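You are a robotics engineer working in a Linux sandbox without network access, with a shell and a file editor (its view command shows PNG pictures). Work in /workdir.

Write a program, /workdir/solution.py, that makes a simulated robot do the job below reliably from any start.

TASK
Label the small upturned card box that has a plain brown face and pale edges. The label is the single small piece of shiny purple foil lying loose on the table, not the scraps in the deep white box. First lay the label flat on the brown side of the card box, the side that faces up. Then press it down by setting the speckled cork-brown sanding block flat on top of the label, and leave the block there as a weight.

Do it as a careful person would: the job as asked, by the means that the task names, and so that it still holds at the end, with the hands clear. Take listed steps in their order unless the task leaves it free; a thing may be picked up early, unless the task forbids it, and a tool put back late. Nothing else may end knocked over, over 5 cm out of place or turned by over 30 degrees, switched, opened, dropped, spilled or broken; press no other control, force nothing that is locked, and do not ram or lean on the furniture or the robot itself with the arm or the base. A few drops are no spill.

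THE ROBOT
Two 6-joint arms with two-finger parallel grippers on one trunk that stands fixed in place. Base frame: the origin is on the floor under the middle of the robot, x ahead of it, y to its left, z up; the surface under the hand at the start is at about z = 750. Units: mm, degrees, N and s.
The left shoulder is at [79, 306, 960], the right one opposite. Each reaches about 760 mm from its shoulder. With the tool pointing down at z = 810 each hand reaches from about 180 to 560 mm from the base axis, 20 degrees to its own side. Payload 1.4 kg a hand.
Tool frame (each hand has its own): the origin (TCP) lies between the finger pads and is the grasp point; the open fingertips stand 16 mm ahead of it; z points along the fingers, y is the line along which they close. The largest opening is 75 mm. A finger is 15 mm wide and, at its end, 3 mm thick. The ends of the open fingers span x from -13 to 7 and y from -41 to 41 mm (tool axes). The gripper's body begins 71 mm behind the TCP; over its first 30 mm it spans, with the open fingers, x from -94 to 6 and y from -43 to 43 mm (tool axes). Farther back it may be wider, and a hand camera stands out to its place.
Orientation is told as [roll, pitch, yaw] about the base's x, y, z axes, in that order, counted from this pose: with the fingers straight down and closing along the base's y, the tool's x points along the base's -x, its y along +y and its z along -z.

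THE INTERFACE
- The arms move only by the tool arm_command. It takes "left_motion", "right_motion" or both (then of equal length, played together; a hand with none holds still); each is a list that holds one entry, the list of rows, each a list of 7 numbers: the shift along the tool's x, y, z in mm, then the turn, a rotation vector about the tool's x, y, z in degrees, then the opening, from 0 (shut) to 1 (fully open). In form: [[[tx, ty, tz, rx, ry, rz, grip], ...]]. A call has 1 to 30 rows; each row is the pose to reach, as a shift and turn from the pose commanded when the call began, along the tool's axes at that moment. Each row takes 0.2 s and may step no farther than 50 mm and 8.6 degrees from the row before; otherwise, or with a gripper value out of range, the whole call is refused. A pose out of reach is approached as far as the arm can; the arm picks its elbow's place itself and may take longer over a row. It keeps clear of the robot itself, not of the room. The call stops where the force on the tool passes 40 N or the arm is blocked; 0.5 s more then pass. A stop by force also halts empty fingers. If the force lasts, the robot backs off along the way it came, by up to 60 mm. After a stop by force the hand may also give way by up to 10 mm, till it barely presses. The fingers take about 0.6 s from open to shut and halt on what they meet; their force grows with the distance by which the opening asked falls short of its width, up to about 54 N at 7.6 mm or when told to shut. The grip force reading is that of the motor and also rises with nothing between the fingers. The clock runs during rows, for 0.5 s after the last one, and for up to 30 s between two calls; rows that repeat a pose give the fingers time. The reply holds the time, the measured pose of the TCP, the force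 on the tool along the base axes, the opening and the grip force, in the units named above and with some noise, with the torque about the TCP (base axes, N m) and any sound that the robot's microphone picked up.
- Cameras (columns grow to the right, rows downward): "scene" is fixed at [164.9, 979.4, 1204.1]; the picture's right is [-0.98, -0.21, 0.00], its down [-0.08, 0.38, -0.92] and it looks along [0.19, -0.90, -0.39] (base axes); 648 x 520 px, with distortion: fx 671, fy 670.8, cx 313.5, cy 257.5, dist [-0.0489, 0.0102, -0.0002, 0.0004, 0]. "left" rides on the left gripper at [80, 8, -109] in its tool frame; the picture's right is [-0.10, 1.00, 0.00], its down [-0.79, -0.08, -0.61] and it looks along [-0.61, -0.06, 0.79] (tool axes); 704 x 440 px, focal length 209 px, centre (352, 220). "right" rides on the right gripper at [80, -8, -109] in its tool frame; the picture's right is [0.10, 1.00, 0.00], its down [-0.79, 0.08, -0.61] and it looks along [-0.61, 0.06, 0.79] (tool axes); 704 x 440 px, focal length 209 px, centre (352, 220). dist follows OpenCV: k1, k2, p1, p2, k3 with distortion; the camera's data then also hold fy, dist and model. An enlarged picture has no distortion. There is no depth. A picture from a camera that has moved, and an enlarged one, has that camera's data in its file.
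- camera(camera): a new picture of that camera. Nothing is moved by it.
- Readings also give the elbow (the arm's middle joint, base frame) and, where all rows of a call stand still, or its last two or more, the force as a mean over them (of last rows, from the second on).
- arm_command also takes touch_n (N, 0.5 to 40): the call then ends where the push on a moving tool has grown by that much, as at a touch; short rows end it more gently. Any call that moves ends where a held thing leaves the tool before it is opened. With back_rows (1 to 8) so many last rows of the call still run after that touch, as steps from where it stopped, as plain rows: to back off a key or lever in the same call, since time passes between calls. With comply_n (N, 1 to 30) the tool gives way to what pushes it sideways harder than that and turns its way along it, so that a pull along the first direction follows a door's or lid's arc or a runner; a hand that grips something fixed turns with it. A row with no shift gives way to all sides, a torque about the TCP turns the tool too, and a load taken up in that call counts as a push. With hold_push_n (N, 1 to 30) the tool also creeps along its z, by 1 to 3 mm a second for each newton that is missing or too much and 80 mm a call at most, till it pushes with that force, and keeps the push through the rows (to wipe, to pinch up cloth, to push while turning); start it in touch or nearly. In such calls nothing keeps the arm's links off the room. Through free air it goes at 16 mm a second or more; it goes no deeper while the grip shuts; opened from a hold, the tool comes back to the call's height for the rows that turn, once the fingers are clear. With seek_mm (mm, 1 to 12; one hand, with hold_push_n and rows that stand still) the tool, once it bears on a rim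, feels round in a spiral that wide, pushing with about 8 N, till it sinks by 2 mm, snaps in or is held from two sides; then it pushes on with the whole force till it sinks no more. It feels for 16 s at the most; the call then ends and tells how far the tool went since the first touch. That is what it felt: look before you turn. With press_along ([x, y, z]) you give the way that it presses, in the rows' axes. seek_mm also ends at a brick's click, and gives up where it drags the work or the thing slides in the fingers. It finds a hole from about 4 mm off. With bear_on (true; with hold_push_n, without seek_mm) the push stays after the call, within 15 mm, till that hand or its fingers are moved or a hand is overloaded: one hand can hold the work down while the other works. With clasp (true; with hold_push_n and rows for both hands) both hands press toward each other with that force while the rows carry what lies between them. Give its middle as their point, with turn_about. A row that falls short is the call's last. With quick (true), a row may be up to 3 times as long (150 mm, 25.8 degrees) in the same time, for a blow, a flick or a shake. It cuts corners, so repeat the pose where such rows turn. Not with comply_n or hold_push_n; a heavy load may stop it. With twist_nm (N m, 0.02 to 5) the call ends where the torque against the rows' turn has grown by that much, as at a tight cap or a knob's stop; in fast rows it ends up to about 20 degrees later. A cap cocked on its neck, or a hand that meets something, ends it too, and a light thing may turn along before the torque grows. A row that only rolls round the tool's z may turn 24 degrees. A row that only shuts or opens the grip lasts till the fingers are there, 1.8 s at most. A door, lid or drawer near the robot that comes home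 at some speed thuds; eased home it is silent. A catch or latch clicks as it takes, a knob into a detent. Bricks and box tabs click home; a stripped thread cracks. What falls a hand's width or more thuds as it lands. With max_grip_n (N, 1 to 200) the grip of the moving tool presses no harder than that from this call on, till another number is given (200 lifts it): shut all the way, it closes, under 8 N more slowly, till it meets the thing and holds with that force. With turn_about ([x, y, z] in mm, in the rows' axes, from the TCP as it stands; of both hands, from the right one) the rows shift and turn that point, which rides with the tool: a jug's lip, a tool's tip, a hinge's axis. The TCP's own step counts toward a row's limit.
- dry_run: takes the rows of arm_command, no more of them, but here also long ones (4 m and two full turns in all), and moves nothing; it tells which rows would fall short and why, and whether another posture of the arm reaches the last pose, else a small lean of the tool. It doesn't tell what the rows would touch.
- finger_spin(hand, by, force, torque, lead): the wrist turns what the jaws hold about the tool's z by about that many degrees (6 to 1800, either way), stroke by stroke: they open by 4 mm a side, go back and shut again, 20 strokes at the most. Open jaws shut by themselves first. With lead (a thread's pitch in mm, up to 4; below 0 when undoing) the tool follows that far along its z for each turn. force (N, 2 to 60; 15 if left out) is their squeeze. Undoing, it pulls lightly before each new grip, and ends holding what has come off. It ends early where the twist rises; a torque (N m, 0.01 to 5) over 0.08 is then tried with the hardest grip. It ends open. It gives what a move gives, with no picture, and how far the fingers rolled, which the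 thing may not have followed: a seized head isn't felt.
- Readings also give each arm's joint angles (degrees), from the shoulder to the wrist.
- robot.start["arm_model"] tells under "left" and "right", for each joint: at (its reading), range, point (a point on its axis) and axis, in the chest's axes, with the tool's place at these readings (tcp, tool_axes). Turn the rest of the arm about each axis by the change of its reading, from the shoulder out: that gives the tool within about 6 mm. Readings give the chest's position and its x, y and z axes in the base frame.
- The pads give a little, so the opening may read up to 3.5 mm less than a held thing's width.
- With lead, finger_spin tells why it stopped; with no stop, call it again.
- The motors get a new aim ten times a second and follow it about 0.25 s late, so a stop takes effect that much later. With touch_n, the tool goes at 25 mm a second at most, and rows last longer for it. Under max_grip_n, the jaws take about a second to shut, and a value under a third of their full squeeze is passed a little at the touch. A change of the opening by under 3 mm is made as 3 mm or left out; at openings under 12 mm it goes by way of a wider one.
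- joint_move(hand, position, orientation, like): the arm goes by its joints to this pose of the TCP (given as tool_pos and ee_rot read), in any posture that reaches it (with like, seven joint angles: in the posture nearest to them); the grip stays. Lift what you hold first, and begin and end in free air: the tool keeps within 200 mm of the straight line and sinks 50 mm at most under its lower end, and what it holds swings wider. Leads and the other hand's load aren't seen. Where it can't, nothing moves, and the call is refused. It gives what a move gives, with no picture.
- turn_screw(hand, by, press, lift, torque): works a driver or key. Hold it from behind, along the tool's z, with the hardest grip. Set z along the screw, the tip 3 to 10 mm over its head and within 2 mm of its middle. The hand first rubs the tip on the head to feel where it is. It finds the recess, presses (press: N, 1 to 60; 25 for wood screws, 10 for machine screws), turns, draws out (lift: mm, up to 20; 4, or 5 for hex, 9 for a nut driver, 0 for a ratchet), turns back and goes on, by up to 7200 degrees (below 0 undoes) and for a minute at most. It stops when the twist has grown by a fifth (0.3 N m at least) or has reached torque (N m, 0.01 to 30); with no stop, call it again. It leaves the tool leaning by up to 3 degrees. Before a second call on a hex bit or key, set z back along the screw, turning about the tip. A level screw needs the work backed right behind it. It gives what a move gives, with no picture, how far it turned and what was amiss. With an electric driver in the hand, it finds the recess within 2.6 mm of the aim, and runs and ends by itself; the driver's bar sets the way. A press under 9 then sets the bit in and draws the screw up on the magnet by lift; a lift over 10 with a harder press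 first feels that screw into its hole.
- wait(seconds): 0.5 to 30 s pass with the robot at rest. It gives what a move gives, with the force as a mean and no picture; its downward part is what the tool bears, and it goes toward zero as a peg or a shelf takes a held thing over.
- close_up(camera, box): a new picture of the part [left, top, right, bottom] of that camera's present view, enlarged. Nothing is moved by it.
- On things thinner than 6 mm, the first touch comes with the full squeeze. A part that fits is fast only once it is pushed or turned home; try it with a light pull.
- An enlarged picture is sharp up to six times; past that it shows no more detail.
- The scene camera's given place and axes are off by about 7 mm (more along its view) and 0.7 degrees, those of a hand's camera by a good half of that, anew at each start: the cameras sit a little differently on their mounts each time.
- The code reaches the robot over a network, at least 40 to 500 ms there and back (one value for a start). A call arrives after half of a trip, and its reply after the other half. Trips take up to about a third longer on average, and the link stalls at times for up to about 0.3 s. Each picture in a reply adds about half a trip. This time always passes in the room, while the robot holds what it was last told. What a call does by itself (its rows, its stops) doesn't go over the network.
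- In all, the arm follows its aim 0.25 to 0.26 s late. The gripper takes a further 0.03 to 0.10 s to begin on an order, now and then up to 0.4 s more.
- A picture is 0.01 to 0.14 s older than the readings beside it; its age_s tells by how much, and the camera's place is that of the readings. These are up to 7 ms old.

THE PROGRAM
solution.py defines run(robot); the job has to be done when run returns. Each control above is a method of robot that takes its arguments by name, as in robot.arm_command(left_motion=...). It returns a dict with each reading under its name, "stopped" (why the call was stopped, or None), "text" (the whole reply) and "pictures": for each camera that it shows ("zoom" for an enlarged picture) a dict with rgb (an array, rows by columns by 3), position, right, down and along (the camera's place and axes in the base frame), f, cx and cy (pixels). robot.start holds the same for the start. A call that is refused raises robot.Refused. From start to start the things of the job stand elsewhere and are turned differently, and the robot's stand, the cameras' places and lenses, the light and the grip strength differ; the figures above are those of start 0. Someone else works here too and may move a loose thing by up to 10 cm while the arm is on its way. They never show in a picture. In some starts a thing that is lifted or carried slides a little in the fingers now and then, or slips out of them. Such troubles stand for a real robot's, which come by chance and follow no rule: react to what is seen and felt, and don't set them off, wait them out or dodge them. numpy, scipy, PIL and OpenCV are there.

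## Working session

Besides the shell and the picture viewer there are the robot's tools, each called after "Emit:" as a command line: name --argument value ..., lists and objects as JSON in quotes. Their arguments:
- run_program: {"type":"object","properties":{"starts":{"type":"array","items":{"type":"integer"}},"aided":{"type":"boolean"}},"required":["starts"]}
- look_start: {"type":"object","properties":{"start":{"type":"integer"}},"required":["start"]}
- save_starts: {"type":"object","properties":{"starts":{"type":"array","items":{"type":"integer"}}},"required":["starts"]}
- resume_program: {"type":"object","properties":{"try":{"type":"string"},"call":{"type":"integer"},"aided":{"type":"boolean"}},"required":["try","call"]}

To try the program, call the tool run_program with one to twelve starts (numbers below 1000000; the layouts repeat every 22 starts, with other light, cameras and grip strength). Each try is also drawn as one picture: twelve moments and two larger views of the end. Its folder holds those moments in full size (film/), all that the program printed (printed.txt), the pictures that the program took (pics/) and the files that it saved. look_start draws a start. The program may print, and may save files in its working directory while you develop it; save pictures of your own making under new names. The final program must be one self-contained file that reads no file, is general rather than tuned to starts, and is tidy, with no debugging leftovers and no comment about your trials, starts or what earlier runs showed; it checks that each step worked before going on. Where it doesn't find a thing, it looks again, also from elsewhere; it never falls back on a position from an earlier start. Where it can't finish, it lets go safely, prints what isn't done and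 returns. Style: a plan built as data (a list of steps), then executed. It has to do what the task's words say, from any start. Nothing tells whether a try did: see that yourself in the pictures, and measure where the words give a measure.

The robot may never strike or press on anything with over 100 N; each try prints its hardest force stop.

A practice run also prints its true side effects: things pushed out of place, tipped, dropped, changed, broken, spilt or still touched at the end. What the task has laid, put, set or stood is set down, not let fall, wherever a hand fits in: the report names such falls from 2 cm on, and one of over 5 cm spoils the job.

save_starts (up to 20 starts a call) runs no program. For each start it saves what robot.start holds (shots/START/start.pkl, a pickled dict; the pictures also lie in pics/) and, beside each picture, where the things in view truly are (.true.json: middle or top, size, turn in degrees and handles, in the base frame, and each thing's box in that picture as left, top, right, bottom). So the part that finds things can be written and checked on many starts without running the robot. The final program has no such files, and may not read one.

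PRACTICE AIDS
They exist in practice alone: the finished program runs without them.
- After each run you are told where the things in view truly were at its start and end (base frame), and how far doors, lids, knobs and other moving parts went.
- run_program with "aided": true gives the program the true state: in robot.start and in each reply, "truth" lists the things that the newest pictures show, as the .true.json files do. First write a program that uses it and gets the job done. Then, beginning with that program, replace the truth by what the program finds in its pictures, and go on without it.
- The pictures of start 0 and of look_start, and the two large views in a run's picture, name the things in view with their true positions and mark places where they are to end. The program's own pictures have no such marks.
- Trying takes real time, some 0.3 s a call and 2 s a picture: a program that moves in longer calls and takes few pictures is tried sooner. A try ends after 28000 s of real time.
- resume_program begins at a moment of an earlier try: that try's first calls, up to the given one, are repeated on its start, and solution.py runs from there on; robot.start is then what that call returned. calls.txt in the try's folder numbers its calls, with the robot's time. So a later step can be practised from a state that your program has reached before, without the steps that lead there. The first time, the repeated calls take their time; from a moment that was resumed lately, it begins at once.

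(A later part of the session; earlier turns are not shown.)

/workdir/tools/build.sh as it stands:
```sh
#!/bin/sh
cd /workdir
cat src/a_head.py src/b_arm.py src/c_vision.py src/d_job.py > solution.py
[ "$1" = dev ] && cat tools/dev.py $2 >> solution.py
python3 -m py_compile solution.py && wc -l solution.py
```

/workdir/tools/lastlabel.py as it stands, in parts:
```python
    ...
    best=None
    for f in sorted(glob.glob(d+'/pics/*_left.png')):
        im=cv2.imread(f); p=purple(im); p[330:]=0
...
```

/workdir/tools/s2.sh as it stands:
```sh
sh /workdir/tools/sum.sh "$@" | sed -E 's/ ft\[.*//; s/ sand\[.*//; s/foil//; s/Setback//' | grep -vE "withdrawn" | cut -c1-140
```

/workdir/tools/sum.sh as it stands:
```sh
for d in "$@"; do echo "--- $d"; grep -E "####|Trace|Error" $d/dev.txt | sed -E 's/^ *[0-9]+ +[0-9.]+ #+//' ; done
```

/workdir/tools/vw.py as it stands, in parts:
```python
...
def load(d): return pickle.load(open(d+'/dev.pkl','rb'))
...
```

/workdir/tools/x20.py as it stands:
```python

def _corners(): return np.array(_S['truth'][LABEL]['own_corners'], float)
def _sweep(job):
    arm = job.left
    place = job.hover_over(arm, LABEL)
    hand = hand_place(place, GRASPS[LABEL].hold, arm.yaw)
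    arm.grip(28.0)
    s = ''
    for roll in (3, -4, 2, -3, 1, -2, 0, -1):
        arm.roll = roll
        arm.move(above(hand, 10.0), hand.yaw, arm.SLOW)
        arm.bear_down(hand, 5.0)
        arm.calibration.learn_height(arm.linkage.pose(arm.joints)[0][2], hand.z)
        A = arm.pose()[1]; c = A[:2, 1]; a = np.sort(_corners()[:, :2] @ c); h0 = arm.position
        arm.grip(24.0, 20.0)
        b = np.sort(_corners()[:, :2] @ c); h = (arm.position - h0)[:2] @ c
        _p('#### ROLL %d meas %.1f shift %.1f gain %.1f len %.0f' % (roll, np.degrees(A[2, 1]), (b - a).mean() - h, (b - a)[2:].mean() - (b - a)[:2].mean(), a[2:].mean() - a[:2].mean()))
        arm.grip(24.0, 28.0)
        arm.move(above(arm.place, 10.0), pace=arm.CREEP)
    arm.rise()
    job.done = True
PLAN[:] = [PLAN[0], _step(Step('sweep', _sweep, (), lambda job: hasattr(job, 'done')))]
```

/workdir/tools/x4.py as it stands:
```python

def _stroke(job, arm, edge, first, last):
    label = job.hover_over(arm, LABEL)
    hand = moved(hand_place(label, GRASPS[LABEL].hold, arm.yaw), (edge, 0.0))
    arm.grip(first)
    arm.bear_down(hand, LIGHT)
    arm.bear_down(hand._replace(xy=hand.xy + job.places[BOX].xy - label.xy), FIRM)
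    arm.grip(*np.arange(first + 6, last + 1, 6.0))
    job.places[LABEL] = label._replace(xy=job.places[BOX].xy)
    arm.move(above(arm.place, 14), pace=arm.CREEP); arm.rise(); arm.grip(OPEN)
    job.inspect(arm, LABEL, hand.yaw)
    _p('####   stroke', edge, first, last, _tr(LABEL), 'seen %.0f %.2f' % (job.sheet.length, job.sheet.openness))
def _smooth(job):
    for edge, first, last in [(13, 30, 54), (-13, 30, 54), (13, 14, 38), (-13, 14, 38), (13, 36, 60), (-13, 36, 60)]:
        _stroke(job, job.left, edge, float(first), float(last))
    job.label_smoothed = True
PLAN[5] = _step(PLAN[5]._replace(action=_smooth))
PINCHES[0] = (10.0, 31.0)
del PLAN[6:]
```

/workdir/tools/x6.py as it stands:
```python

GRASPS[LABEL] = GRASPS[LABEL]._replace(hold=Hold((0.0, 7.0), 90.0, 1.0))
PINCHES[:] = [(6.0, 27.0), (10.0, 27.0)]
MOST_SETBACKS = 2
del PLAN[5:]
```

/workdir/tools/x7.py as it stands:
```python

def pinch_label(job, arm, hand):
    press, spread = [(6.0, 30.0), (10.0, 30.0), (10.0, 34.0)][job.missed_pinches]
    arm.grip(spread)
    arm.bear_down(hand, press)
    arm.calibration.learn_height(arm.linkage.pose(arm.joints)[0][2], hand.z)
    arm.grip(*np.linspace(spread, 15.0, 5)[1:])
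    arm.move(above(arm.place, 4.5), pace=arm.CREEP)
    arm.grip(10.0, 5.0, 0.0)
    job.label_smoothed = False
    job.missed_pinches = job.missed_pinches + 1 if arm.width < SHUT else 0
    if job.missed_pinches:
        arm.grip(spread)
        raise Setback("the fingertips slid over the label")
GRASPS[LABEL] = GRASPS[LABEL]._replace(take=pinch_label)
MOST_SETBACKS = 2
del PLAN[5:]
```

View /workdir/view/a.png

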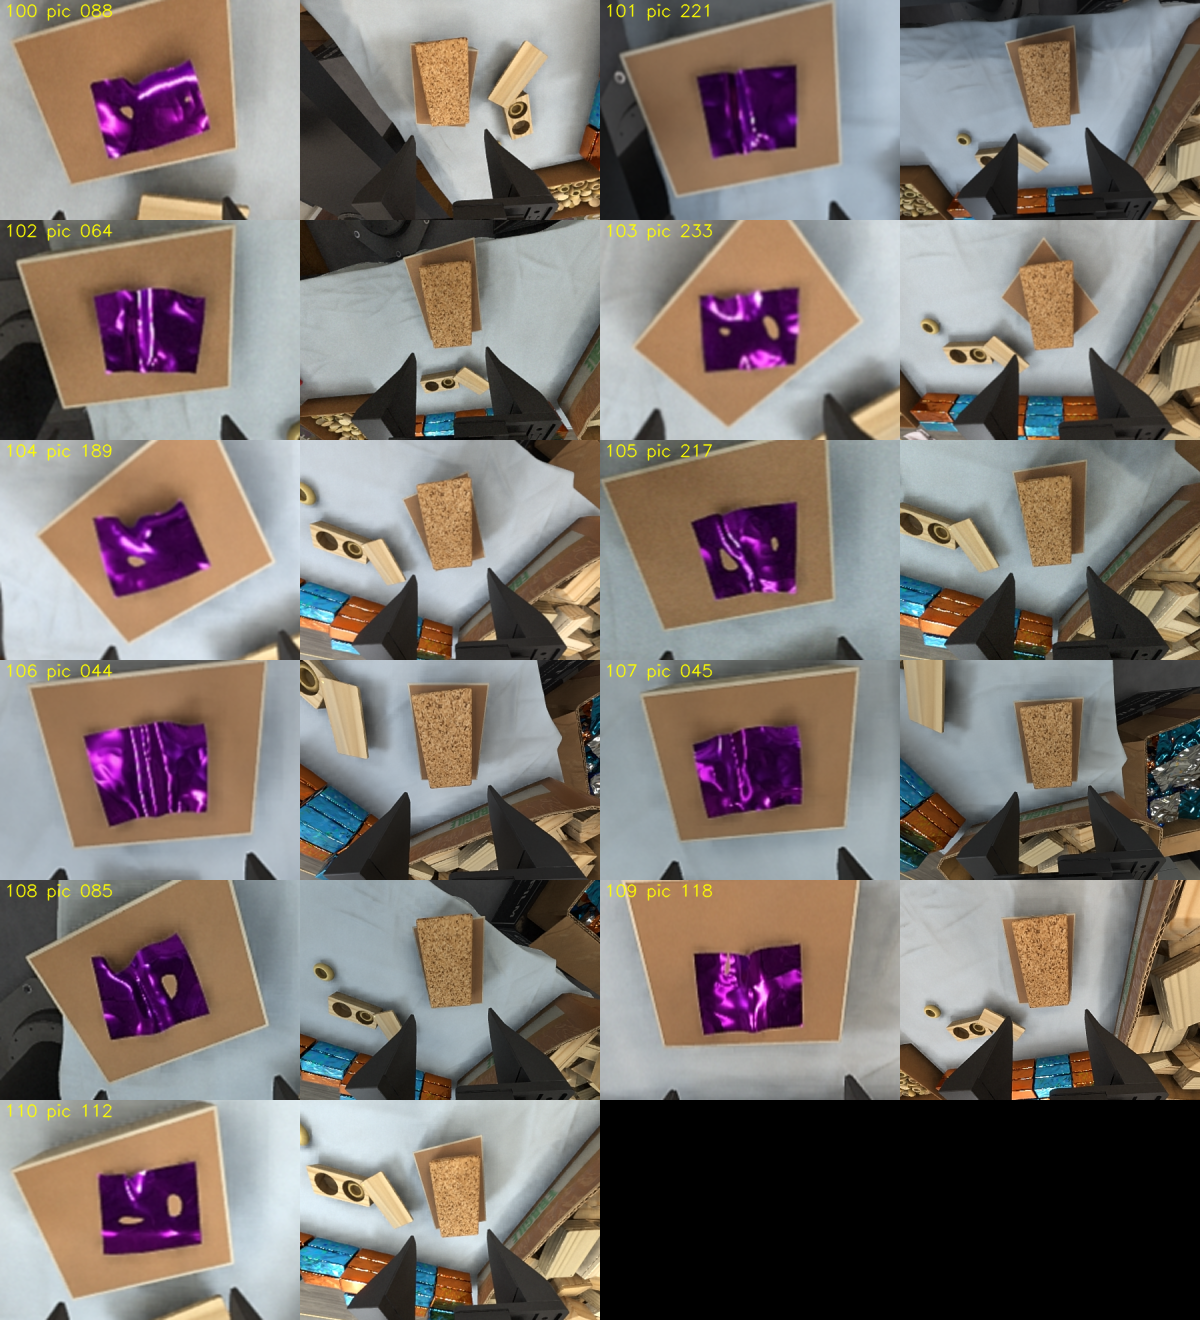

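```bash
cd /workdir; cat > tools/seq.py <<'E'
# seq.py runs/X... : all hand pictures with the label on the box and the fingers open, one row (or more) a run
import sys,glob,json,cv2,numpy as np,os
def cls(im):
    f=cv2.GaussianBlur(im.astype(np.float32),(0,0),0.8)+2; b,g,r=np.log(f).transpose(2,0,1)
    return (r-g>0.3)&(b-g>0.3)&(f.max(2)>25), (r-b>0.4)&(r-g>0.15)
rows=[];N=9
for d in sys.argv[1:]:
    tiles=[];last=-9
    for f in sorted(glob.glob(d+'/pics/*_left.png')):
        im=cv2.imread(f); p,br=cls(im); p[330:]=0
        n,l,st,c=cv2.connectedComponentsWithStats(cv2.dilate(p.astype(np.uint8),np.ones((5,5),np.uint8)))
        if n<2: continue
        k=1+st[1:,4].argmax(); x,y,w,h,a=st[k]
        ring=(cv2.dilate((l==k).astype(np.uint8),np.ones((17,17),np.uint8))>0)&(l!=k)
        num=int(os.path.basename(f)[:3])
        if 1200<a<6500 and abs(c[k][0]-352)<90 and br[ring].mean()>0.9 and num>last+9:
            last=num
            t=cv2.getRectSubPix(im,(104,86),(float(c[k][0]),float(c[k][1]))); t=cv2.resize(t,(156,129),interpolation=cv2.INTER_CUBIC)
            cv2.putText(t,d.split('start')[-1]+':%d'%num,(2,12),0,0.42,(0,255,255),1,cv2.LINE_AA); tiles.append(t)
    if not tiles: continue
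    while len(tiles)%N: tiles.append(tiles[0]*0)
    rows+=[np.hstack(tiles[i:i+N]) for i in range(0,len(tiles),N)]
cv2.imwrite('/workdir/view/a.png',np.vstack(rows))
E
python3 tools/seq.py runs/049_start10[013458] runs/049_start109 runs/049_start110
```

```text
(no output)
```

View /workdir/view/a.png

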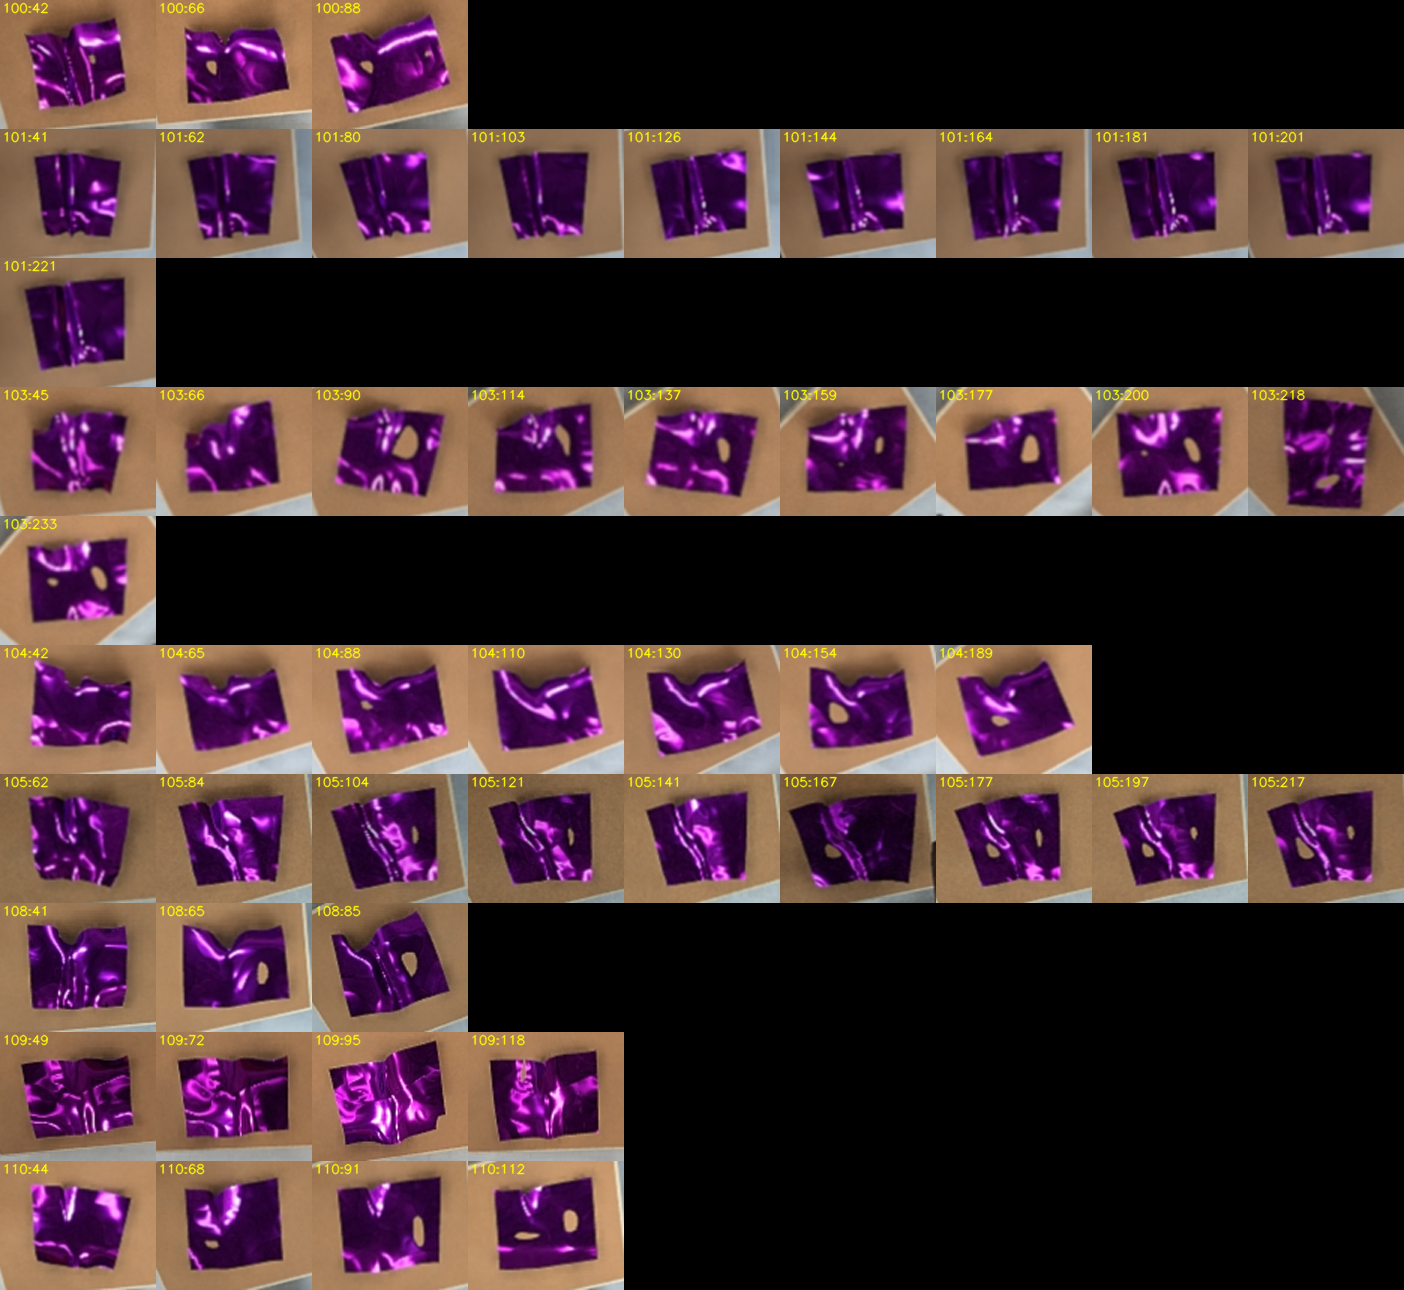

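```bash
cd /workdir; for f in tools/x1.py tools/x2.py tools/x3.py tools/x4.py tools/x5.py tools/x6.py tools/x7.py tools/e1.py tools/e2.py tools/e3.py tools/e4.py tools/e5.py tools/x20.py; do echo "== $f $(wc -l <$f)"; grep -nE "grip\(|#" $f | head -8 | cut -c1-170; done; cat tools/x22.py; ls runs | sed 's/_start.*//' | uniq -c | awk '{printf "%s:%s ",$2,$1}'
```

```text
== tools/x1.py 26
2:# experiment: pinch variants with close-ups
10:    arm.grip(SPREAD)
13:        arm.grip(w); _zoom(arm,'w%d'%w); _p('#### w%.1f'%arm.width, _tr(LABEL))
22:        arm.grip(w); _zoom(arm,'w%d'%w); _p('#### w%.1f'%arm.width, _tr(LABEL))
23:    arm.move(above(hand,14)); arm.grip(OPEN); _zoom(arm,'after',(272,100,432,220))
== tools/x2.py 28
2:# experiment: edge pinch with close-ups
10:    arm.grip(SPREAD)
14:        arm.grip(w+4,w); _zoom(arm,'w%d'%w); _p('#### w%.1f'%arm.width, _tr(LABEL))
21:    arm.let_go(6.0, 12.0); _zoom(arm,'w12'); _p('#### w%.1f'%arm.width, _tr(LABEL))
22:    arm.move(above(hand,20)); arm.grip(OPEN); _zoom(arm,'after',(252,90,452,230))
== tools/x3.py 20
2:# experiment: quick pinch
5:    arm.grip(SPREAD)
8:    arm.grip(0.0); _p('#### w%.1f'%arm.width, _tr(LABEL))
11:        arm.grip(SPREAD)
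17:    arm.grip(36.0)
== tools/x4.py 19
5:    arm.grip(first)
8:    arm.grip(*np.arange(first + 6, last + 1, 6.0))
10:    arm.move(above(arm.place, 14), pace=arm.CREEP); arm.rise(); arm.grip(OPEN)
12:    _p('####   stroke', edge, first, last, _tr(LABEL), 'seen %.0f %.2f' % (job.sheet.length, job.sheet.openness))
== tools/x5.py 25
5:    arm.grip(first)
8:    arm.grip(*np.arange(first + step, last + 1, step))
10:    arm.move(above(arm.place, 14), pace=arm.CREEP); arm.rise(); arm.grip(OPEN)
12:    _p('####   stroke', edge, first, last, step, press, _tr(LABEL), 'seen %.0f %.2f' % (job.sheet.length, job.sheet.openness))
21:    arm.grip(*np.arange(18.0, 61.0, 6.0))
== tools/x6.py 5
== tools/x7.py 17
4:    arm.grip(spread)
7:    arm.grip(*np.linspace(spread, 15.0, 5)[1:])
9:    arm.grip(10.0, 5.0, 0.0)
13:        arm.grip(spread)
== tools/e1.py 17
== tools/e2.py 21
== tools/e3.py 15
== tools/e4.py 20
== tools/e5.py 37
== tools/x20.py 22
7:    arm.grip(28.0)
15:        arm.grip(24.0, 20.0)
17:        _p('#### ROLL %d meas %.1f shift %.1f gain %.1f len %.0f' % (roll, np.degrees(A[2, 1]), (b - a).mean() - h, (b - a)[2:].mean() - (b - a)[:2].mean(), a[2:].mean
18:        arm.grip(24.0, 28.0)

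# experiment: corner pinch
TRIALS=[((1,1),16,26,5,0.5),((-1,-1),16,26,5,0.5),((-1,1),16,26,5,0.5),((1,-1),16,26,5,0.5)]
_Z=[]
def _zoom(arm,tag,box=(252,110,452,250)):
    im=arm.robot.close_up(camera=arm.side,box=list(box))['pictures']['zoom']['rgb']
    im=cv2.resize(np.ascontiguousarray(im[...,::-1]),(330,231)); im=(255*(im/255.)**0.7).astype(np.uint8); cv2.putText(im,tag,(5,18),0,0.55,(0,255,255),1,cv2.LINE_AA); _Z.append(im)
    z=_Z+[im*0]*(-len(_Z)%4); cv2.imwrite('zooms.png',np.vstack([np.hstack(z[i:i+4]) for i in range(0,len(z),4)]))
def _trial(job,arm,corner,inner,spread,push,roll,yaw0):
    sx,sy=corner; b=np.array([sx,sy])/2**.5
    def hand_for(place,yaw=None):
        place=place._replace(yaw=yaw0+wrap(place.yaw-yaw0,180))
        h=moved(place,np.array([34*sx,24*sy])-(inner-spread/2)*b,bearing(b)+90)._replace(z=TABLE_Z+1)
        ref=arm.heading(h.xy)-15 if yaw is None else yaw
        y=ref+wrap(h.yaw-ref,180)
        return h._replace(yaw=y), (1 if abs(wrap(y-h.yaw))<90 else -1), place
    hand,side,place=hand_for(job.inspect(arm,LABEL))   # side: +1 if the left finger is the inner one
    arm.roll=arm.LEVEL-side*roll
    arm.travel(above(hand,20),hand.yaw)
    for _ in range(3):
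        arm.settle(above(hand,20),hand.yaw,arm.CARRY)
        hand,side,place=hand_for(job.look(arm)[LABEL],hand.yaw)
        if distance(hand.xy,arm.position[:2])<3: break
    arm.grip(spread); arm.bear_down(hand,push)
    arm.calibration.learn_height(arm.linkage.pose(arm.joints)[0][2], hand.z)
    k={(-1,1):0,(-1,-1):1,(1,-1):2,(1,1):3}[corner]
    c=np.array(_S['truth'][LABEL]['own_corners'][k]); 
    _p('#### TRIAL c%d in%d sp%d push%d roll%.1f side%d'%(k,inner,spread,push,roll,side),'corner',offset_in(arm.place,c[:2])*[1,-side],'h%.0f'%(c[2]-750)); _zoom(arm,'c%d down'%k)
    arm.grip(*np.linspace(spread,0,round(spread/5)+1)[1:]); _p('####  shut w%.1f'%arm.width,_tr(LABEL)); _zoom(arm,'shut %.1f'%arm.width)
    here=arm.place
    arm.move(above(here,20),pace=arm.CREEP); arm.move(above(here,100),here.yaw,arm.CARRY); arm.move(above(here,100)+[0,60,0],here.yaw+10,arm.CARRY); arm.move(above(here,60),here.yaw,arm.CARRY)
    _p('####  up   w%.1f'%arm.width,_tr(LABEL)); _zoom(arm,'up')
    arm.move(above(here,20),here.yaw,arm.SLOW); arm.bear_down(here,LIGHT); arm.grip(6.0,12.0); job.withdraw(arm,LABEL); arm.roll=arm.LEVEL
    place=job.inspect(arm,LABEL); _zoom(arm,'after',(282,110,422,208))
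    return yaw0+wrap(place.yaw-yaw0,180)
def _exp(job):
    yaw0=27
    for t in TRIALS: yaw0=_trial(job,job.left,*t,yaw0)
PLAN[:]=[PLAN[0],_step(Step('exp',_exp,(),lambda job: bool(_Z)))]
MOST_SETBACKS=0
003:1 004:1 005:1 006:1 007:3 008:1 009:1 010:1 011:2 012:4 013:3 014:1 015:2 016:4 017:6 018:3 019:3 020:1 021:4 022:3 023:3 024:5 025:6 026:3 027:6 028:1 029:1 030:2 031:4 032:6 033:4 034:5 035:5 036:4 037:8 038:8 039:6 040:6 041:6 042:6 043:7 044:6 045:1 046:8 047:2 048:6 049:11 
```

```bash
cd /workdir; sh tools/s2.sh runs/047* runs/048* | cut -c1-125 | grep -vE "END" | awk '/^---/{n=0} {n++; if(n<=8) print}'
```

```text
--- runs/047_start66
 TRIAL c3 in16 sp26 push5 roll0.5 side-1 corner [ 4.4  3.7] h4
  shut w1.2 [328, 210, 754] L55/68 W46/43 y26 z[15, 3, 2, 0] o1.00
  up   w1.2 [328, 211, 800] L57/63 W45/42 y25 z[19, 0, 29, 29] o0.93
 TRIAL c1 in16 sp26 push5 roll0.5 side1 corner [ 1.5  3.1] h5
  shut w1.1 [317, 204, 757] L57/53 W43/42 y21 z[0, 5, 17, 9] o0.94
  up   w1.1 [315, 200, 795] L53/53 W43/41 y19 z[22, 38, 13, 0] o0.84
 TRIAL c0 in16 sp26 push5 roll0.5 side1 corner [ 6.4  2.2] h0
--- runs/047_start70
 TRIAL c3 in16 sp26 push5 roll0.5 side-1 corner [  3.3  12.2] h3
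  shut w1.6 [331, 11, 753] L57/69 W48/42 y33 z[11, 4, 5, 0] o1.00
  up   w1.6 [335, 22, 786] L49/46 W40/41 y17 z[28, 0, 50, 59] o0.57
!!!!! exp ('the left hand did not come to bear at the height of 751') [327, 9, 753] L59/68 W48/42 y34 z[9, 3, 3, 0] o1.00
--- runs/048_start67
 DOWN c2 [-10.6   2.7] h0 out1 roll0.2 push5 F6 p0 rel-59
 SHUT w0.0 [332, -55, 757] L68/59 W45/37 y50 z[18, 0, 0, 17] o0.97
 pick [330, -56, 755] L67/59 W49/40 y55 z[2, 0, 3, 9] o1.00 
!!!!! lay the label on the box ('the label is not in the hand') [330, -56, 755] L67/59 W49/40 y55 z[2, 0, 3, 9] o1.00
 DOWN c0 [-14.3   2.6] h1 out-1 roll-2.4 push7 F8 p0 rel-23
 SHUT w0.0 [320, -57, 757] L62/58 W48/38 y55 z[0, 7, 14, 23] o1.00
!!!!! pick up the label ('the label is not in the hand') [322, -58, 755] L65/57 W48/38 y45 z[0, 2, 4, 17] o1.00
--- runs/048_start71
 DOWN c3 [ 1.9 -0.6] h4 out1 roll0.2 push5 F6 p0 rel31
 SHUT w1.0 [278, 10, 754] L55/68 W49/43 y29 z[3, 0, 4, 8] o1.00
 pick [283, 19, 873] L48/49 W37/42 y13 z[31, 0, 47, 71] o0.48 
 lay  [305, 269, 822] L48/59 W37/43 y-91 z[9, 0, 7, 23] o0.95 
 DOWN c3 [ 13.6 -10.1] h12 out-1 roll-2.4 push7 F11 p0 rel-50
 SHUT w1.3 [302, 268, 827] L39/56 W37/39 y-94 z[7, 7, 0, 2] o0.69
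 pick [300, 266, 904] L35/50 W38/39 y-97 z[10, 5, 1, 0] o0.61 
--- runs/048_start73
 DOWN c1 [ 1.6  4.1] h5 out-1 roll-1.4 push5 F9 p0 rel8
 SHUT w1.7 [320, 203, 753] L65/55 W44/47 y32 z[0, 10, 6, 11] o1.00
 pick [318, 200, 883] L64/54 W44/47 y32 z[19, 33, 5, 0] o0.99 
 lay  [299, 303, 822] L66/57 W45/47 y23 z[0, 11, 7, 11] o1.00 
--- runs/048_start74
 RESYNC [ 469.   343.8  886.8] [ 508.5  360.4  889. ] ang1.8
 RESYNC [ 491.3  326.2  885.4] [ 474.7  327.1  889. ] ang3.7
 RESYNC [ 468.8  181.   865.5] [ 476.3  187.4  864. ] ang1.5
 RESYNC [ 379.2  204.   875.7] [ 397.1  199.2  864. ] ang4.6
 DOWN c0 [-14.    4.8] h0 out-1 roll-1.4 push5 F8 p0 rel-95
 SHUT w0.0 [415, 208, 752] L67/67 W48/47 y26 z[0, 7, 7, 11] o1.00
!!!!! pick up the label ('the label is not in the hand') [411, 210, 753] L67/67 W49/47 y25 z[0, 4, 3, 8] o1.00
--- runs/048_start76
 DOWN c3 [-0.   6.6] h5 out1 roll0.2 push5 F7 p0 rel-4
 SHUT w1.1 [330, 209, 753] L54/67 W48/44 y34 z[4, 8, 0, 9] o1.00
 pick [333, 212, 883] L53/66 W48/44 y42 z[10, 0, 20, 34] o0.94 
 lay  [393, 340, 822] L51/68 W49/43 y-0 z[0, 0, 0, 9] o0.96 
--- runs/048_start79
 RESYNC [ 255.3 -330.5  971.1] [ 260. -330.  975.] ang0.6
 DOWN c2 [ 0.5  2.5] h0 out1 roll0.2 push5 F6 p0 rel-64
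 SHUT w0.0 [286, 53, 755] L67/57 W49/33 y29 z[5, 4, 0, 17] o0.98
!!!!! pick up the label ('the label is not in the hand') [286, 53, 754] L67/57 W49/36 y31 z[0, 5, 2, 14] o1.00
 DOWN c0 [ 0.7  7.7] h2 out-1 roll-2.4 push7 F8 p0 rel-53
 SHUT w1.4 [277, 50, 761] L28/35 W25/34 y15 z[0, 10, 14, 33] o0.55
 pick [275, 44, 894] L45/31 W26/30 y-3 z[11, 14, 0, 25] o0.62 
```

```bash
cd /workdir; cat tools/ways.py; mkdir -p /tmp/c; cat src_corner/[abcd]_*.py > /tmp/c/solution.py; diff src_corner/c_vision.py src/c_vision.py; diff src_corner/b_arm.py src/b_arm.py;  diff src_corner/a_head.py src/a_head.py
```

```text
exec(open('/workdir/tools/replay.py').read())
import glob,json
for s in range(22):
    st=pickle.load(open(f'/workdir/shots/{s}/start.pkl','rb')); job=Job(Fake(st)); T={}
    for f in glob.glob(f'/workdir/shots/{s}/**/*.true.json',recursive=True):
        d=json.load(open(f)); d=d if isinstance(d,list) else d.get('things',d)
        for t in d:
            k={'offcut of foil':LABEL,'upturned card box':BOX,'sanding block':BLOCK}.get(t['name'])
            if k and t['centre'][2]<900: T[k]=t
    if len(T)<3: print(s,'missing',set(TH.values())-set(T)); continue
    job.places={k:tplace(k,t) for k,t in T.items()}; L=job.places[LABEL]=job.places[LABEL]._replace(z=TABLE_Z)
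    job.sheet=Sheet(L,68,48,rectangle(L,68,48)[:,:2],1); C=np.array(T[LABEL]['own_corners'])[:,:2]; out=[]
    for w in sorted(job.ways_to(job.left,LABEL,L,CORNER_HOLDS),key=lambda w:w.cost):
        h=hand_place(L,w.hold,w.yaw); lay=job.way_to(job.left,LABEL,job.places[BOX]._replace(z=BOX_TOP),[w.hold])
        out.append('c%d p%d r%.0f rel%.0f/%s'%(np.linalg.norm(C-h.xy,axis=1).argmin(),w.pitch,job.room_for(h,LABEL),wrap(w.yaw-job.left.heading(h.xy)),lay and int(lay.pitch)))
    print(s,' | '.join(out))
309a310,320
> def label_offset(view):
>     """The middle of the foil round the fingertips, as seen from them, or None if there is none."""
>     hand = view.arm.place
>     near = view.region(cuboid(LABEL._replace(length=100.0, width=110.0), hand))
>     pixels = np.argwhere(view.purple & near)[:, ::-1]
>     if len(pixels) < 100:
>         return None
>     extent = offset_in(hand, sheet_on(view, hull(pixels).astype(float), hand.z).outline)
>     return (extent.min(axis=0) + extent.max(axis=0)) / 2
> 
> 
311,313c322,324
<     """How the label hangs from the fingertips, or None if there is no foil at them."""
<     near = view.region(cuboid(Thing("fingertips", 24.0, 30.0, -10.0), view.arm.place))
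<     return view.arm.hold if (view.purple & near).sum() > 40 else None
---
>     """How the label lies between the fingertips, or None if it is not there."""
>     offset = label_offset(view)
>     return None if offset is None or view.arm.width < SHUT else view.arm.hold._replace(offset=offset)
117a118
>         self.roll_step = 0.0
154,158c155
<         return TRAVEL_Z + self.droop + (0.0 if self.load is None else self.hold.below)
< 
<     @property
<     def droop(self):
<         return DROOP if self.load is LABEL else 0.0
---
>         return TRAVEL_Z + (0.0 if self.load is None else self.hold.below)
286a284,288
> 
>     def ease(self, finger):
>         """From the next move on, bear less on the left (1) or right (-1) finger; by less if it was the other last."""
>         self.roll_step = finger * (0.3 if finger * self.roll_step < -0.1 else 0.55)
>         self.roll = np.clip(self.roll + self.roll_step, -3.0, 2.0)
7d6
< from itertools import product
25d23
< DROOP = 32.0  # how much higher the hand goes when the label hangs from it
100,103d97
< 
< 
< def hold_of(hand, place):
<     return Hold(offset_in(hand, place.xy), place.yaw - hand.yaw, hand.z - place.z)
```

```bash
cd /workdir; cat tools/replay.py | head -12; cp src_corner/* src/; sh tools/build.sh; python3 tools/ways.py; cp src_v4/* src/; sh tools/build.sh; grep -nE "move|LOOK|DOWN|SHUT|grip|=====" runs/048_start71/dev.txt | sed -n '8,32p' | sed -E 's/ \| b .*//; s/ sand\[.*//' | cut -c1-190
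```

```text
import sys,pickle,copy,time
exec(''.join(open(f'/workdir/src/{n}.py').read() for n in('a_head','b_arm','c_vision','d_job')))
np.set_printoptions(precision=1,suppress=True,linewidth=200,sign=' ')
TH={t.name:t for t in(BOX,BLOCK,LABEL)}
class Fake:
    def __init__(s,start): s.start=start
def views(d,ns=None):
    D=pickle.load(open(d+'/dev.pkl','rb')); A={h:Arm(Fake(D['start']),h) for h in('left','right')}
    for v in D['views']:
        if ns and v['n'] not in ns: continue
        a=A[v['side']]; a.joints=v['joints']; a.width=v['width']; a.pitch=v['pitch']; a.white=v['white']
        a.load=TH.get(v['load']); a.hold=v['hold'] and Hold(*v['hold']); a.calibration.__dict__.update(copy.deepcopy(v['cal'])); a.calibration.sightings={}
1217 solution.py
0 c3 p0 r100 rel-6/0 | c1 p0 r37 rel10/0 | c2 p0 r71 rel-90/0 | c0 p0 r58 rel-87/0 | c0 p0 r88 rel94/0 | c2 p0 r92 rel90/0
1 c0 p0 r55 rel-52/0 | c3 p0 r57 rel30/0 | c2 p0 r13 rel-59/0 | c1 p0 r11 rel39/0
2 c3 p0 r39 rel0/0 | c1 p0 r98 rel13/0 | c2 p0 r83 rel-85/0 | c0 p0 r100 rel-81/0 | c0 p0 r36 rel99/0 | c2 p0 r29 rel95/0
3 c3 p0 r93 rel5/0 | c1 p0 r72 rel15/0 | c2 p0 r81 rel-82/0 | c0 p0 r100 rel-78/0 | c0 p0 r98 rel102/0 | c2 p0 r84 rel98/0
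4 c2 p0 r22 rel-63/0 | c3 p0 r46 rel25/0 | c2 p0 r37 rel117/0
5 c3 p0 r48 rel30/0 | c1 p0 r16 rel41/None | c2 p0 r2 rel-58/0
6 c1 p0 r70 rel25/0 | c2 p0 r63 rel-73/0 | c0 p0 r66 rel-67/0 | c3 p0 r15 rel14/0 | c2 p0 r9 rel107/0
7 c1 p0 r30 rel10/0 | c2 p0 r28 rel-90/0 | c0 p0 r4 rel-87/0
8 c0 p0 r2 rel-93/0
9 c1 p0 r44 rel10/0 | c3 p0 r17 rel-6/0 | c2 p0 r32 rel-90/0 | c0 p0 r86 rel-87/0 | c0 p0 r10 rel94/0 | c2 p0 r7 rel90/0
10 c3 p0 r20 rel-6/0 | c0 p0 r24 rel-87/0 | c2 p0 r18 rel-90/0 | c0 p0 r25 rel94/0 | c2 p0 r12 rel90/0
11 c3 p0 r71 rel14/0 | c1 p0 r26 rel25/0 | c2 p0 r35 rel-73/0 | c0 p0 r67 rel-67/0 | c0 p0 r55 rel113/0 | c2 p0 r61 rel107/0
12 c2 p0 r47 rel-64/0 | c1 p0 r65 rel37/0 | c3 p0 r15 rel24/0 | c2 p0 r8 rel117/0
13 c2 p0 r35 rel-64/0 | c3 p0 r73 rel24/0 | c1 p0 r41 rel37/0 | c2 p0 r54 rel117/0
14 c1 p0 r31 rel13/0 | c2 p0 r45 rel-85/0 | c0 p0 r30 rel-81/0
15 c3 p0 r76 rel0/0 | c1 p0 r71 rel13/0 | c2 p0 r58 rel-85/0 | c0 p0 r100 rel-81/0 | c0 p0 r81 rel99/0 | c2 p0 r67 rel95/0
16 c3 p0 r62 rel14/0 | c1 p0 r82 rel25/0 | c2 p0 r100 rel-73/0 | c0 p0 r100 rel-67/0 | c0 p0 r67 rel113/0 | c2 p0 r53 rel107/0
17 c2 p0 r85 rel-64/0 | c3 p0 r89 rel24/0 | c1 p0 r55 rel37/0 | c2 p0 r81 rel117/0
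18 c3 p0 r75 rel-6/0 | c1 p0 r47 rel10/0 | c2 p0 r36 rel-90/0 | c0 p0 r93 rel-87/0 | c0 p0 r93 rel94/0 | c2 p0 r53 rel90/0
19 c3 p0 r100 rel0/0 | c1 p0 r84 rel13/0 | c2 p0 r100 rel-85/0 | c0 p0 r100 rel-81/0 | c0 p0 r100 rel99/0 | c2 p0 r100 rel95/0
20 c3 p0 r67 rel-26/0 | c1 p0 r27 rel-11/0 | c2 p0 r57 rel72/0 | c0 p0 r20 rel70/0 | c2 p0 r58 rel-108/0 | c0 p0 r50 rel-111/0
21 c3 p0 r94 rel0/0 | c1 p0 r20 rel13/0 | c2 p0 r51 rel-85/0 | c0 p0 r62 rel-81/0 | c0 p0 r72 rel99/0 | c2 p0 r82 rel95/0
1237 solution.py
8:  5   9.8 l move [ 283.7  227.5  889. ] y-18 p0 v36 err [-2.  -0.2 -2. ] dy-0.2 F [-3.2  1.5 -0.2] w75.0 
9:  6   9.8 l LOOK  card[-4.   0.7 -0.6]
10:  6   9.8 ===== pick up the label
11:  7  13.2 l move [281.9 -22.1 864. ] y-55 p0 v36 err [-0.2  0.  -1.1] dy0.1 F [-3.2  6.4 -0.4] w75.0 
12:  8  13.2 l LOOK 
13:  9  16.3 l move [ 290.    48.6  864. ] y-18 p0 v36 err [-0.4 -0.4 -1.3] dy-0.2 F [ 2.4 -3.2 -0.3] w75.0 
14: 10  18.3 l move [ 290.    48.6  787. ] y-18 p0 v22 err [-1.1  1.4 -0.9] dy0.1 F [-0.2 -0.3  1.7] w75.0 
15: 11  18.3 l LOOK  labe[-2.   7.8  1.2] len69 o1.03
16: 12  20.2 l grip 26.0 w 26.1 F 1.5 [ 288.8   50.2  785.9] foil[275, 5, 754] L66/68 W48/48 y27 z[7, 0, 2, 6] o1.00
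17: 13  21.8 l move [ 291.5   44.5  765. ] y-17 p0 v10 err [-0.6 -0.3 -1.1] dy-0.1 F [-2.6  2.8  0.7] w26.1 
18: 14  23.9 l move [ 291.5   44.5  746.1] y-17 p0 v5 err [-0.2 -0.3  8.4] dy-0.1 F [-2.3  2.7  6.3] w26.1 
19: 14  23.9 #### DOWN c3 [ 1.9 -0.6] h4 out1 roll0.2 push5 F6 p0 rel31
21: 15  30.9 l grip 0.0 w 1.0 F 6.0 [ 290.8   41.9  750.6] foil[278, 10, 754] L55/68 W49/43 y29 z[3, 0, 4, 8] o1.00
22: 15  30.9 #### SHUT w1.0 foil[278, 10, 754] L55/68 W49/43 y29 z[3, 0, 4, 8] o1.00
23: 16  32.9 l move [ 290.8   41.9  770.6] y-17 p0 v5 err [ 1.  -0.1 -0. ] dy0.0 F [ 4.2 -3.7 -2.8] w1.0 foil[279, 9, 764] L56/66 W46/43 y29 z[17, 0, 18, 31] o0.95
24: 17  35.5 l move [ 291.8   41.9  897. ] y-17 p0 v22 err [-0.5 -0.1 -0.5] dy-0.1 F [ 0.2 -0.7 -1.4] w1.0 foil[283, 19, 873] L48/49 W37/42 y13 z[32, 0, 48, 72] o0.47
25: 18  35.5 l LOOK  card[-0.1 11.4 -0.5] 
27: 18  35.5 ===== lay the label on the box
28: 19  39.8 l move [ 270.9  230.5  897. ] y-66 p0 v22 err [ 1.6  0.1 -1.3] dy0.2 F [ 3.5 -2.3  0.9] w1.0 foil[275, 231, 870] L39/43 W40/41 y-66 z[27, 0, 51, 79] o0.33
29: 20  39.8 l LOOK  card[-2.7  5.3 -0.4] 
30: 21  42.1 l move [ 287.1  250.5  882. ] y-66 p0 v10 err [-1.2 -0.5 -0.8] dy0.4 F [ 0.  -1.4  1.9] w1.0 foil[288, 251, 854] L38/40 W39/41 y-57 z[21, 0, 46, 73] o0.34
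31: 22  42.1 l LOOK  card[-2.7  4.2 -0.2] 
32: 23  44.5 l move [ 258.3  247.3  882. ] y-66 p0 v10 err [-0.1 -0.3 -0.6] dy0.0 F [ 3.4  0.2  0.4] w1.0 foil[266, 252, 855] L39/47 W40/42 y-78 z[22, 0, 46, 73] o0.52
33: 24  47.3 l move [ 287.1  250.5  828. ] y-66 p0 v10 err [ 0.4  1.1 -0.1] dy0.2 F [-2.7  0.2  1.1] w1.0 foil[311, 265, 823] L54/58 W38/43 y-104 z[2, 0, 7, 25] o0.94
34: 25  49.0 l move [ 287.1  250.5  816. ] y-66 p0 v5 err [-0.5  0.6  3.8] dy0.1 F [ 0.5  0.   3.9] w1.0 foil[304, 263, 834] L45/55 W37/43 y-91 z[27, 25, 0, 12] o0.77
```

```bash
cd /workdir; sed -n '1,26p' runs/048_start74/dev.txt | sed -E 's/ sand\[.*//; s/ sd .*tw/ tw/' | cut -c1-170; python3 - <<'E'
import pickle
D=pickle.load(open('/workdir/runs/048_start74/dev.pkl','rb'))
for i,o in enumerate(D['log'][:12]):
    if 'call' in o and o['call'][0]=='arm_command': print(i,o['text'][:110].replace('\n',' '), o['left_joint angles'])
print([ (t['name'],t['centre']) for t in D['start']['truth'][:3]])
E
```

```text
  0   0.0 r LOOK  card[ 44.1  28.7 -84.2] labe[ 43.1  26.2   0.3] len83 o0.97 | b [-7.3  0.5  9.6] tw0.0 m [-0.3  0.9 -1.7] 1 
  0   0.0 l LOOK  card[ 46.7  25.1 -87.7] labe[55.1  2.5 -5.8] len81 o1.07 | b [-0.8 -6.3  1.9] tw0.0 m [ 0.  0.  0.] 0 
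  0   0.0 ===== find the card box
  1   1.9 r move [ 271.2   24.4  975. ] y-0 p0 v36 err [ 0.6 -0.5 -0.7] dy-0.1 F [-4.9 -4.3 -3. ] w74.9 
  2   5.8 r move [ 260. -330.  975.] y0 p0 v36 err [-0.5 -0.9 -1.9] dy0.2 F [ 0.4  1.5 -1. ] w74.9 
  3   8.3 l move [ 462.2  341.5  889. ] y8 p0 v36 err [ 6.8  2.3 -2.2] dy0.1 F [-7.5  0.6 -2.3] w74.9 
  3   8.3 #### RESYNC [ 469.   343.8  886.8] [ 508.5  360.4  889. ] ang1.8
  4   8.3 l LOOK  card[12.7 -6.5  4.8]
  5  10.2 l move [ 474.7  327.1  889. ] y4 p0 v36 err [16.7 -0.9 -3.6] dy0.0 F [-9.6  0.5 -3.6] w74.9 
  5  10.2 #### RESYNC [ 491.3  326.2  885.4] [ 474.7  327.1  889. ] ang3.7
  6  10.2 l LOOK  card[10.6 -7.8  4.2]
  6  10.2 ===== pick up the label
  7  12.8 l move [ 476.3  187.4  864. ] y-15 p0 v36 err [-7.5 -6.4  1.5] dy-0.2 F [-1.4  1.  -2.4] w74.9 
  7  12.8 #### RESYNC [ 468.8  181.   865.5] [ 476.3  187.4  864. ] ang1.5
  8  12.8 l LOOK 
  9  18.4 l move [ 397.1  199.2  864. ] y-112 p0 v36 err [-18.    4.8  11.7] dy-0.4 F [ 6.9 -3.1  0.6] w74.9 
  9  18.4 #### RESYNC [ 379.2  204.   875.7] [ 397.1  199.2  864. ] ang4.6
 10  20.7 l move [ 397.1  199.2  787. ] y-112 p0 v22 err [-2.6  0.9 -2.4] dy0.3 F [-1.4  0.3  2.5] w74.9 
 11  20.7 l LOOK  labe[ -3.9 -11.2  -3.7] len72 o1.10 | b [-1.  -3.7  4.6] tw-7.2 m [-6.3  1.3  3.8] 3 
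 12  22.4 l move [ 383.6  202.3  787. ] y-111 p0 v22 err [-0.5  0.6  0.4] dy0.4 F [ 3.2 -1.1 -1.2] w74.9 
 13  22.4 l LOOK  labe[ -4.3 -15.6  -4.3] len73 o1.14 | b [-1.  -3.7  4.6] tw-7.2 m [-6.3  1.3  3.8] 3 
 14  24.5 l grip 26.0 w 26.2 F -0.7 [ 382.7  203.   787.3] foil[425, 205, 754] L66/68 W48/48 y27 z[7, 0, 2, 6] o1.00
 15  26.2 l move [ 381.8  196.4  765. ] y-112 p0 v10 err [-0.4  0.2 -0.8] dy0.1 F [-2.2  1.3  3.3] w26.2 
 16  28.2 l move [ 381.8  196.4  746.2] y-113 p0 v5 err [-0.7 -0.2  9.3] dy-0.2 F [-2.4  0.6  8.4] w25.9 
 16  28.2 #### DOWN c0 [-14.    4.8] h0 out-1 roll-1.4 push5 F8 p0 rel-95
 16  28.2    learn_height [-1.3 -3.6  0.1]
1 t: 1.9 left_tool_pos: [322.3, 433.5, 937.4] left_ee_rot: [0.9, -0.5, 0.2] left_ft_force: [-0.7, 0.0, -0.2] lef [-23.3, 13.4, 0.0, 99.2, 66.6, 90.7, -23.1]
2 t: 5.8 left_tool_pos: [322.3, 433.6, 937.4] left_ee_rot: [0.9, -0.5, 0.2] left_ft_force: [0.2, 0.4, 0.7] left_ [-23.3, 13.4, 0.0, 99.2, 66.6, 90.7, -23.1]
3 t: 8.3 left_tool_pos: [470.2, 343.9, 900.8] left_ee_rot: [0.4, 4.4, 7.8] left_ft_force: [-7.5, 0.6, -2.3] left [-6.2, 50.2, 0.0, 51.7, 82.5, 90.3, 1.6]
5 t: 10.2 left_tool_pos: [491.7, 325.9, 899.3] left_ee_rot: [1.0, 1.2, 3.8] left_ft_force: [-9.6, 0.5, -3.6] lef [-3.1, 52.8, 0.0, 46.7, 81.8, 91.0, 0.7]
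7 t: 12.8 left_tool_pos: [470.1, 180.9, 876.0] left_ee_rot: [-0.7, 4.5, -15.3] left_ft_force: [-1.4, 1.0, -2.4]  [15.9, 55.5, 0.0, 47.7, 81.3, 89.3, 0.5]
9 t: 18.4 left_tool_pos: [381.4, 203.0, 886.9] left_ee_rot: [-8.7, 1.4, -105.3] left_ft_force: [6.9, -3.1, 0.6]  [24.2, 25.9, 0.0, 95.0, 67.9, 90.0, -81.0]
10 t: 20.7 left_tool_pos: [395.7, 199.4, 795.9] left_ee_rot: [-4.7, 1.4, -104.6] left_ft_force: [-1.4, 0.3, 2.5]  [24.1, 34.1, 0.0, 104.5, 46.2, 90.6, -80.5]
[('offcut of foil', [425.0, 205.0, 754.0]), ('upturned card box', [437.0, 332.0, 784.0]), ('sanding block', [432.0, 104.0, 765.0])]
```

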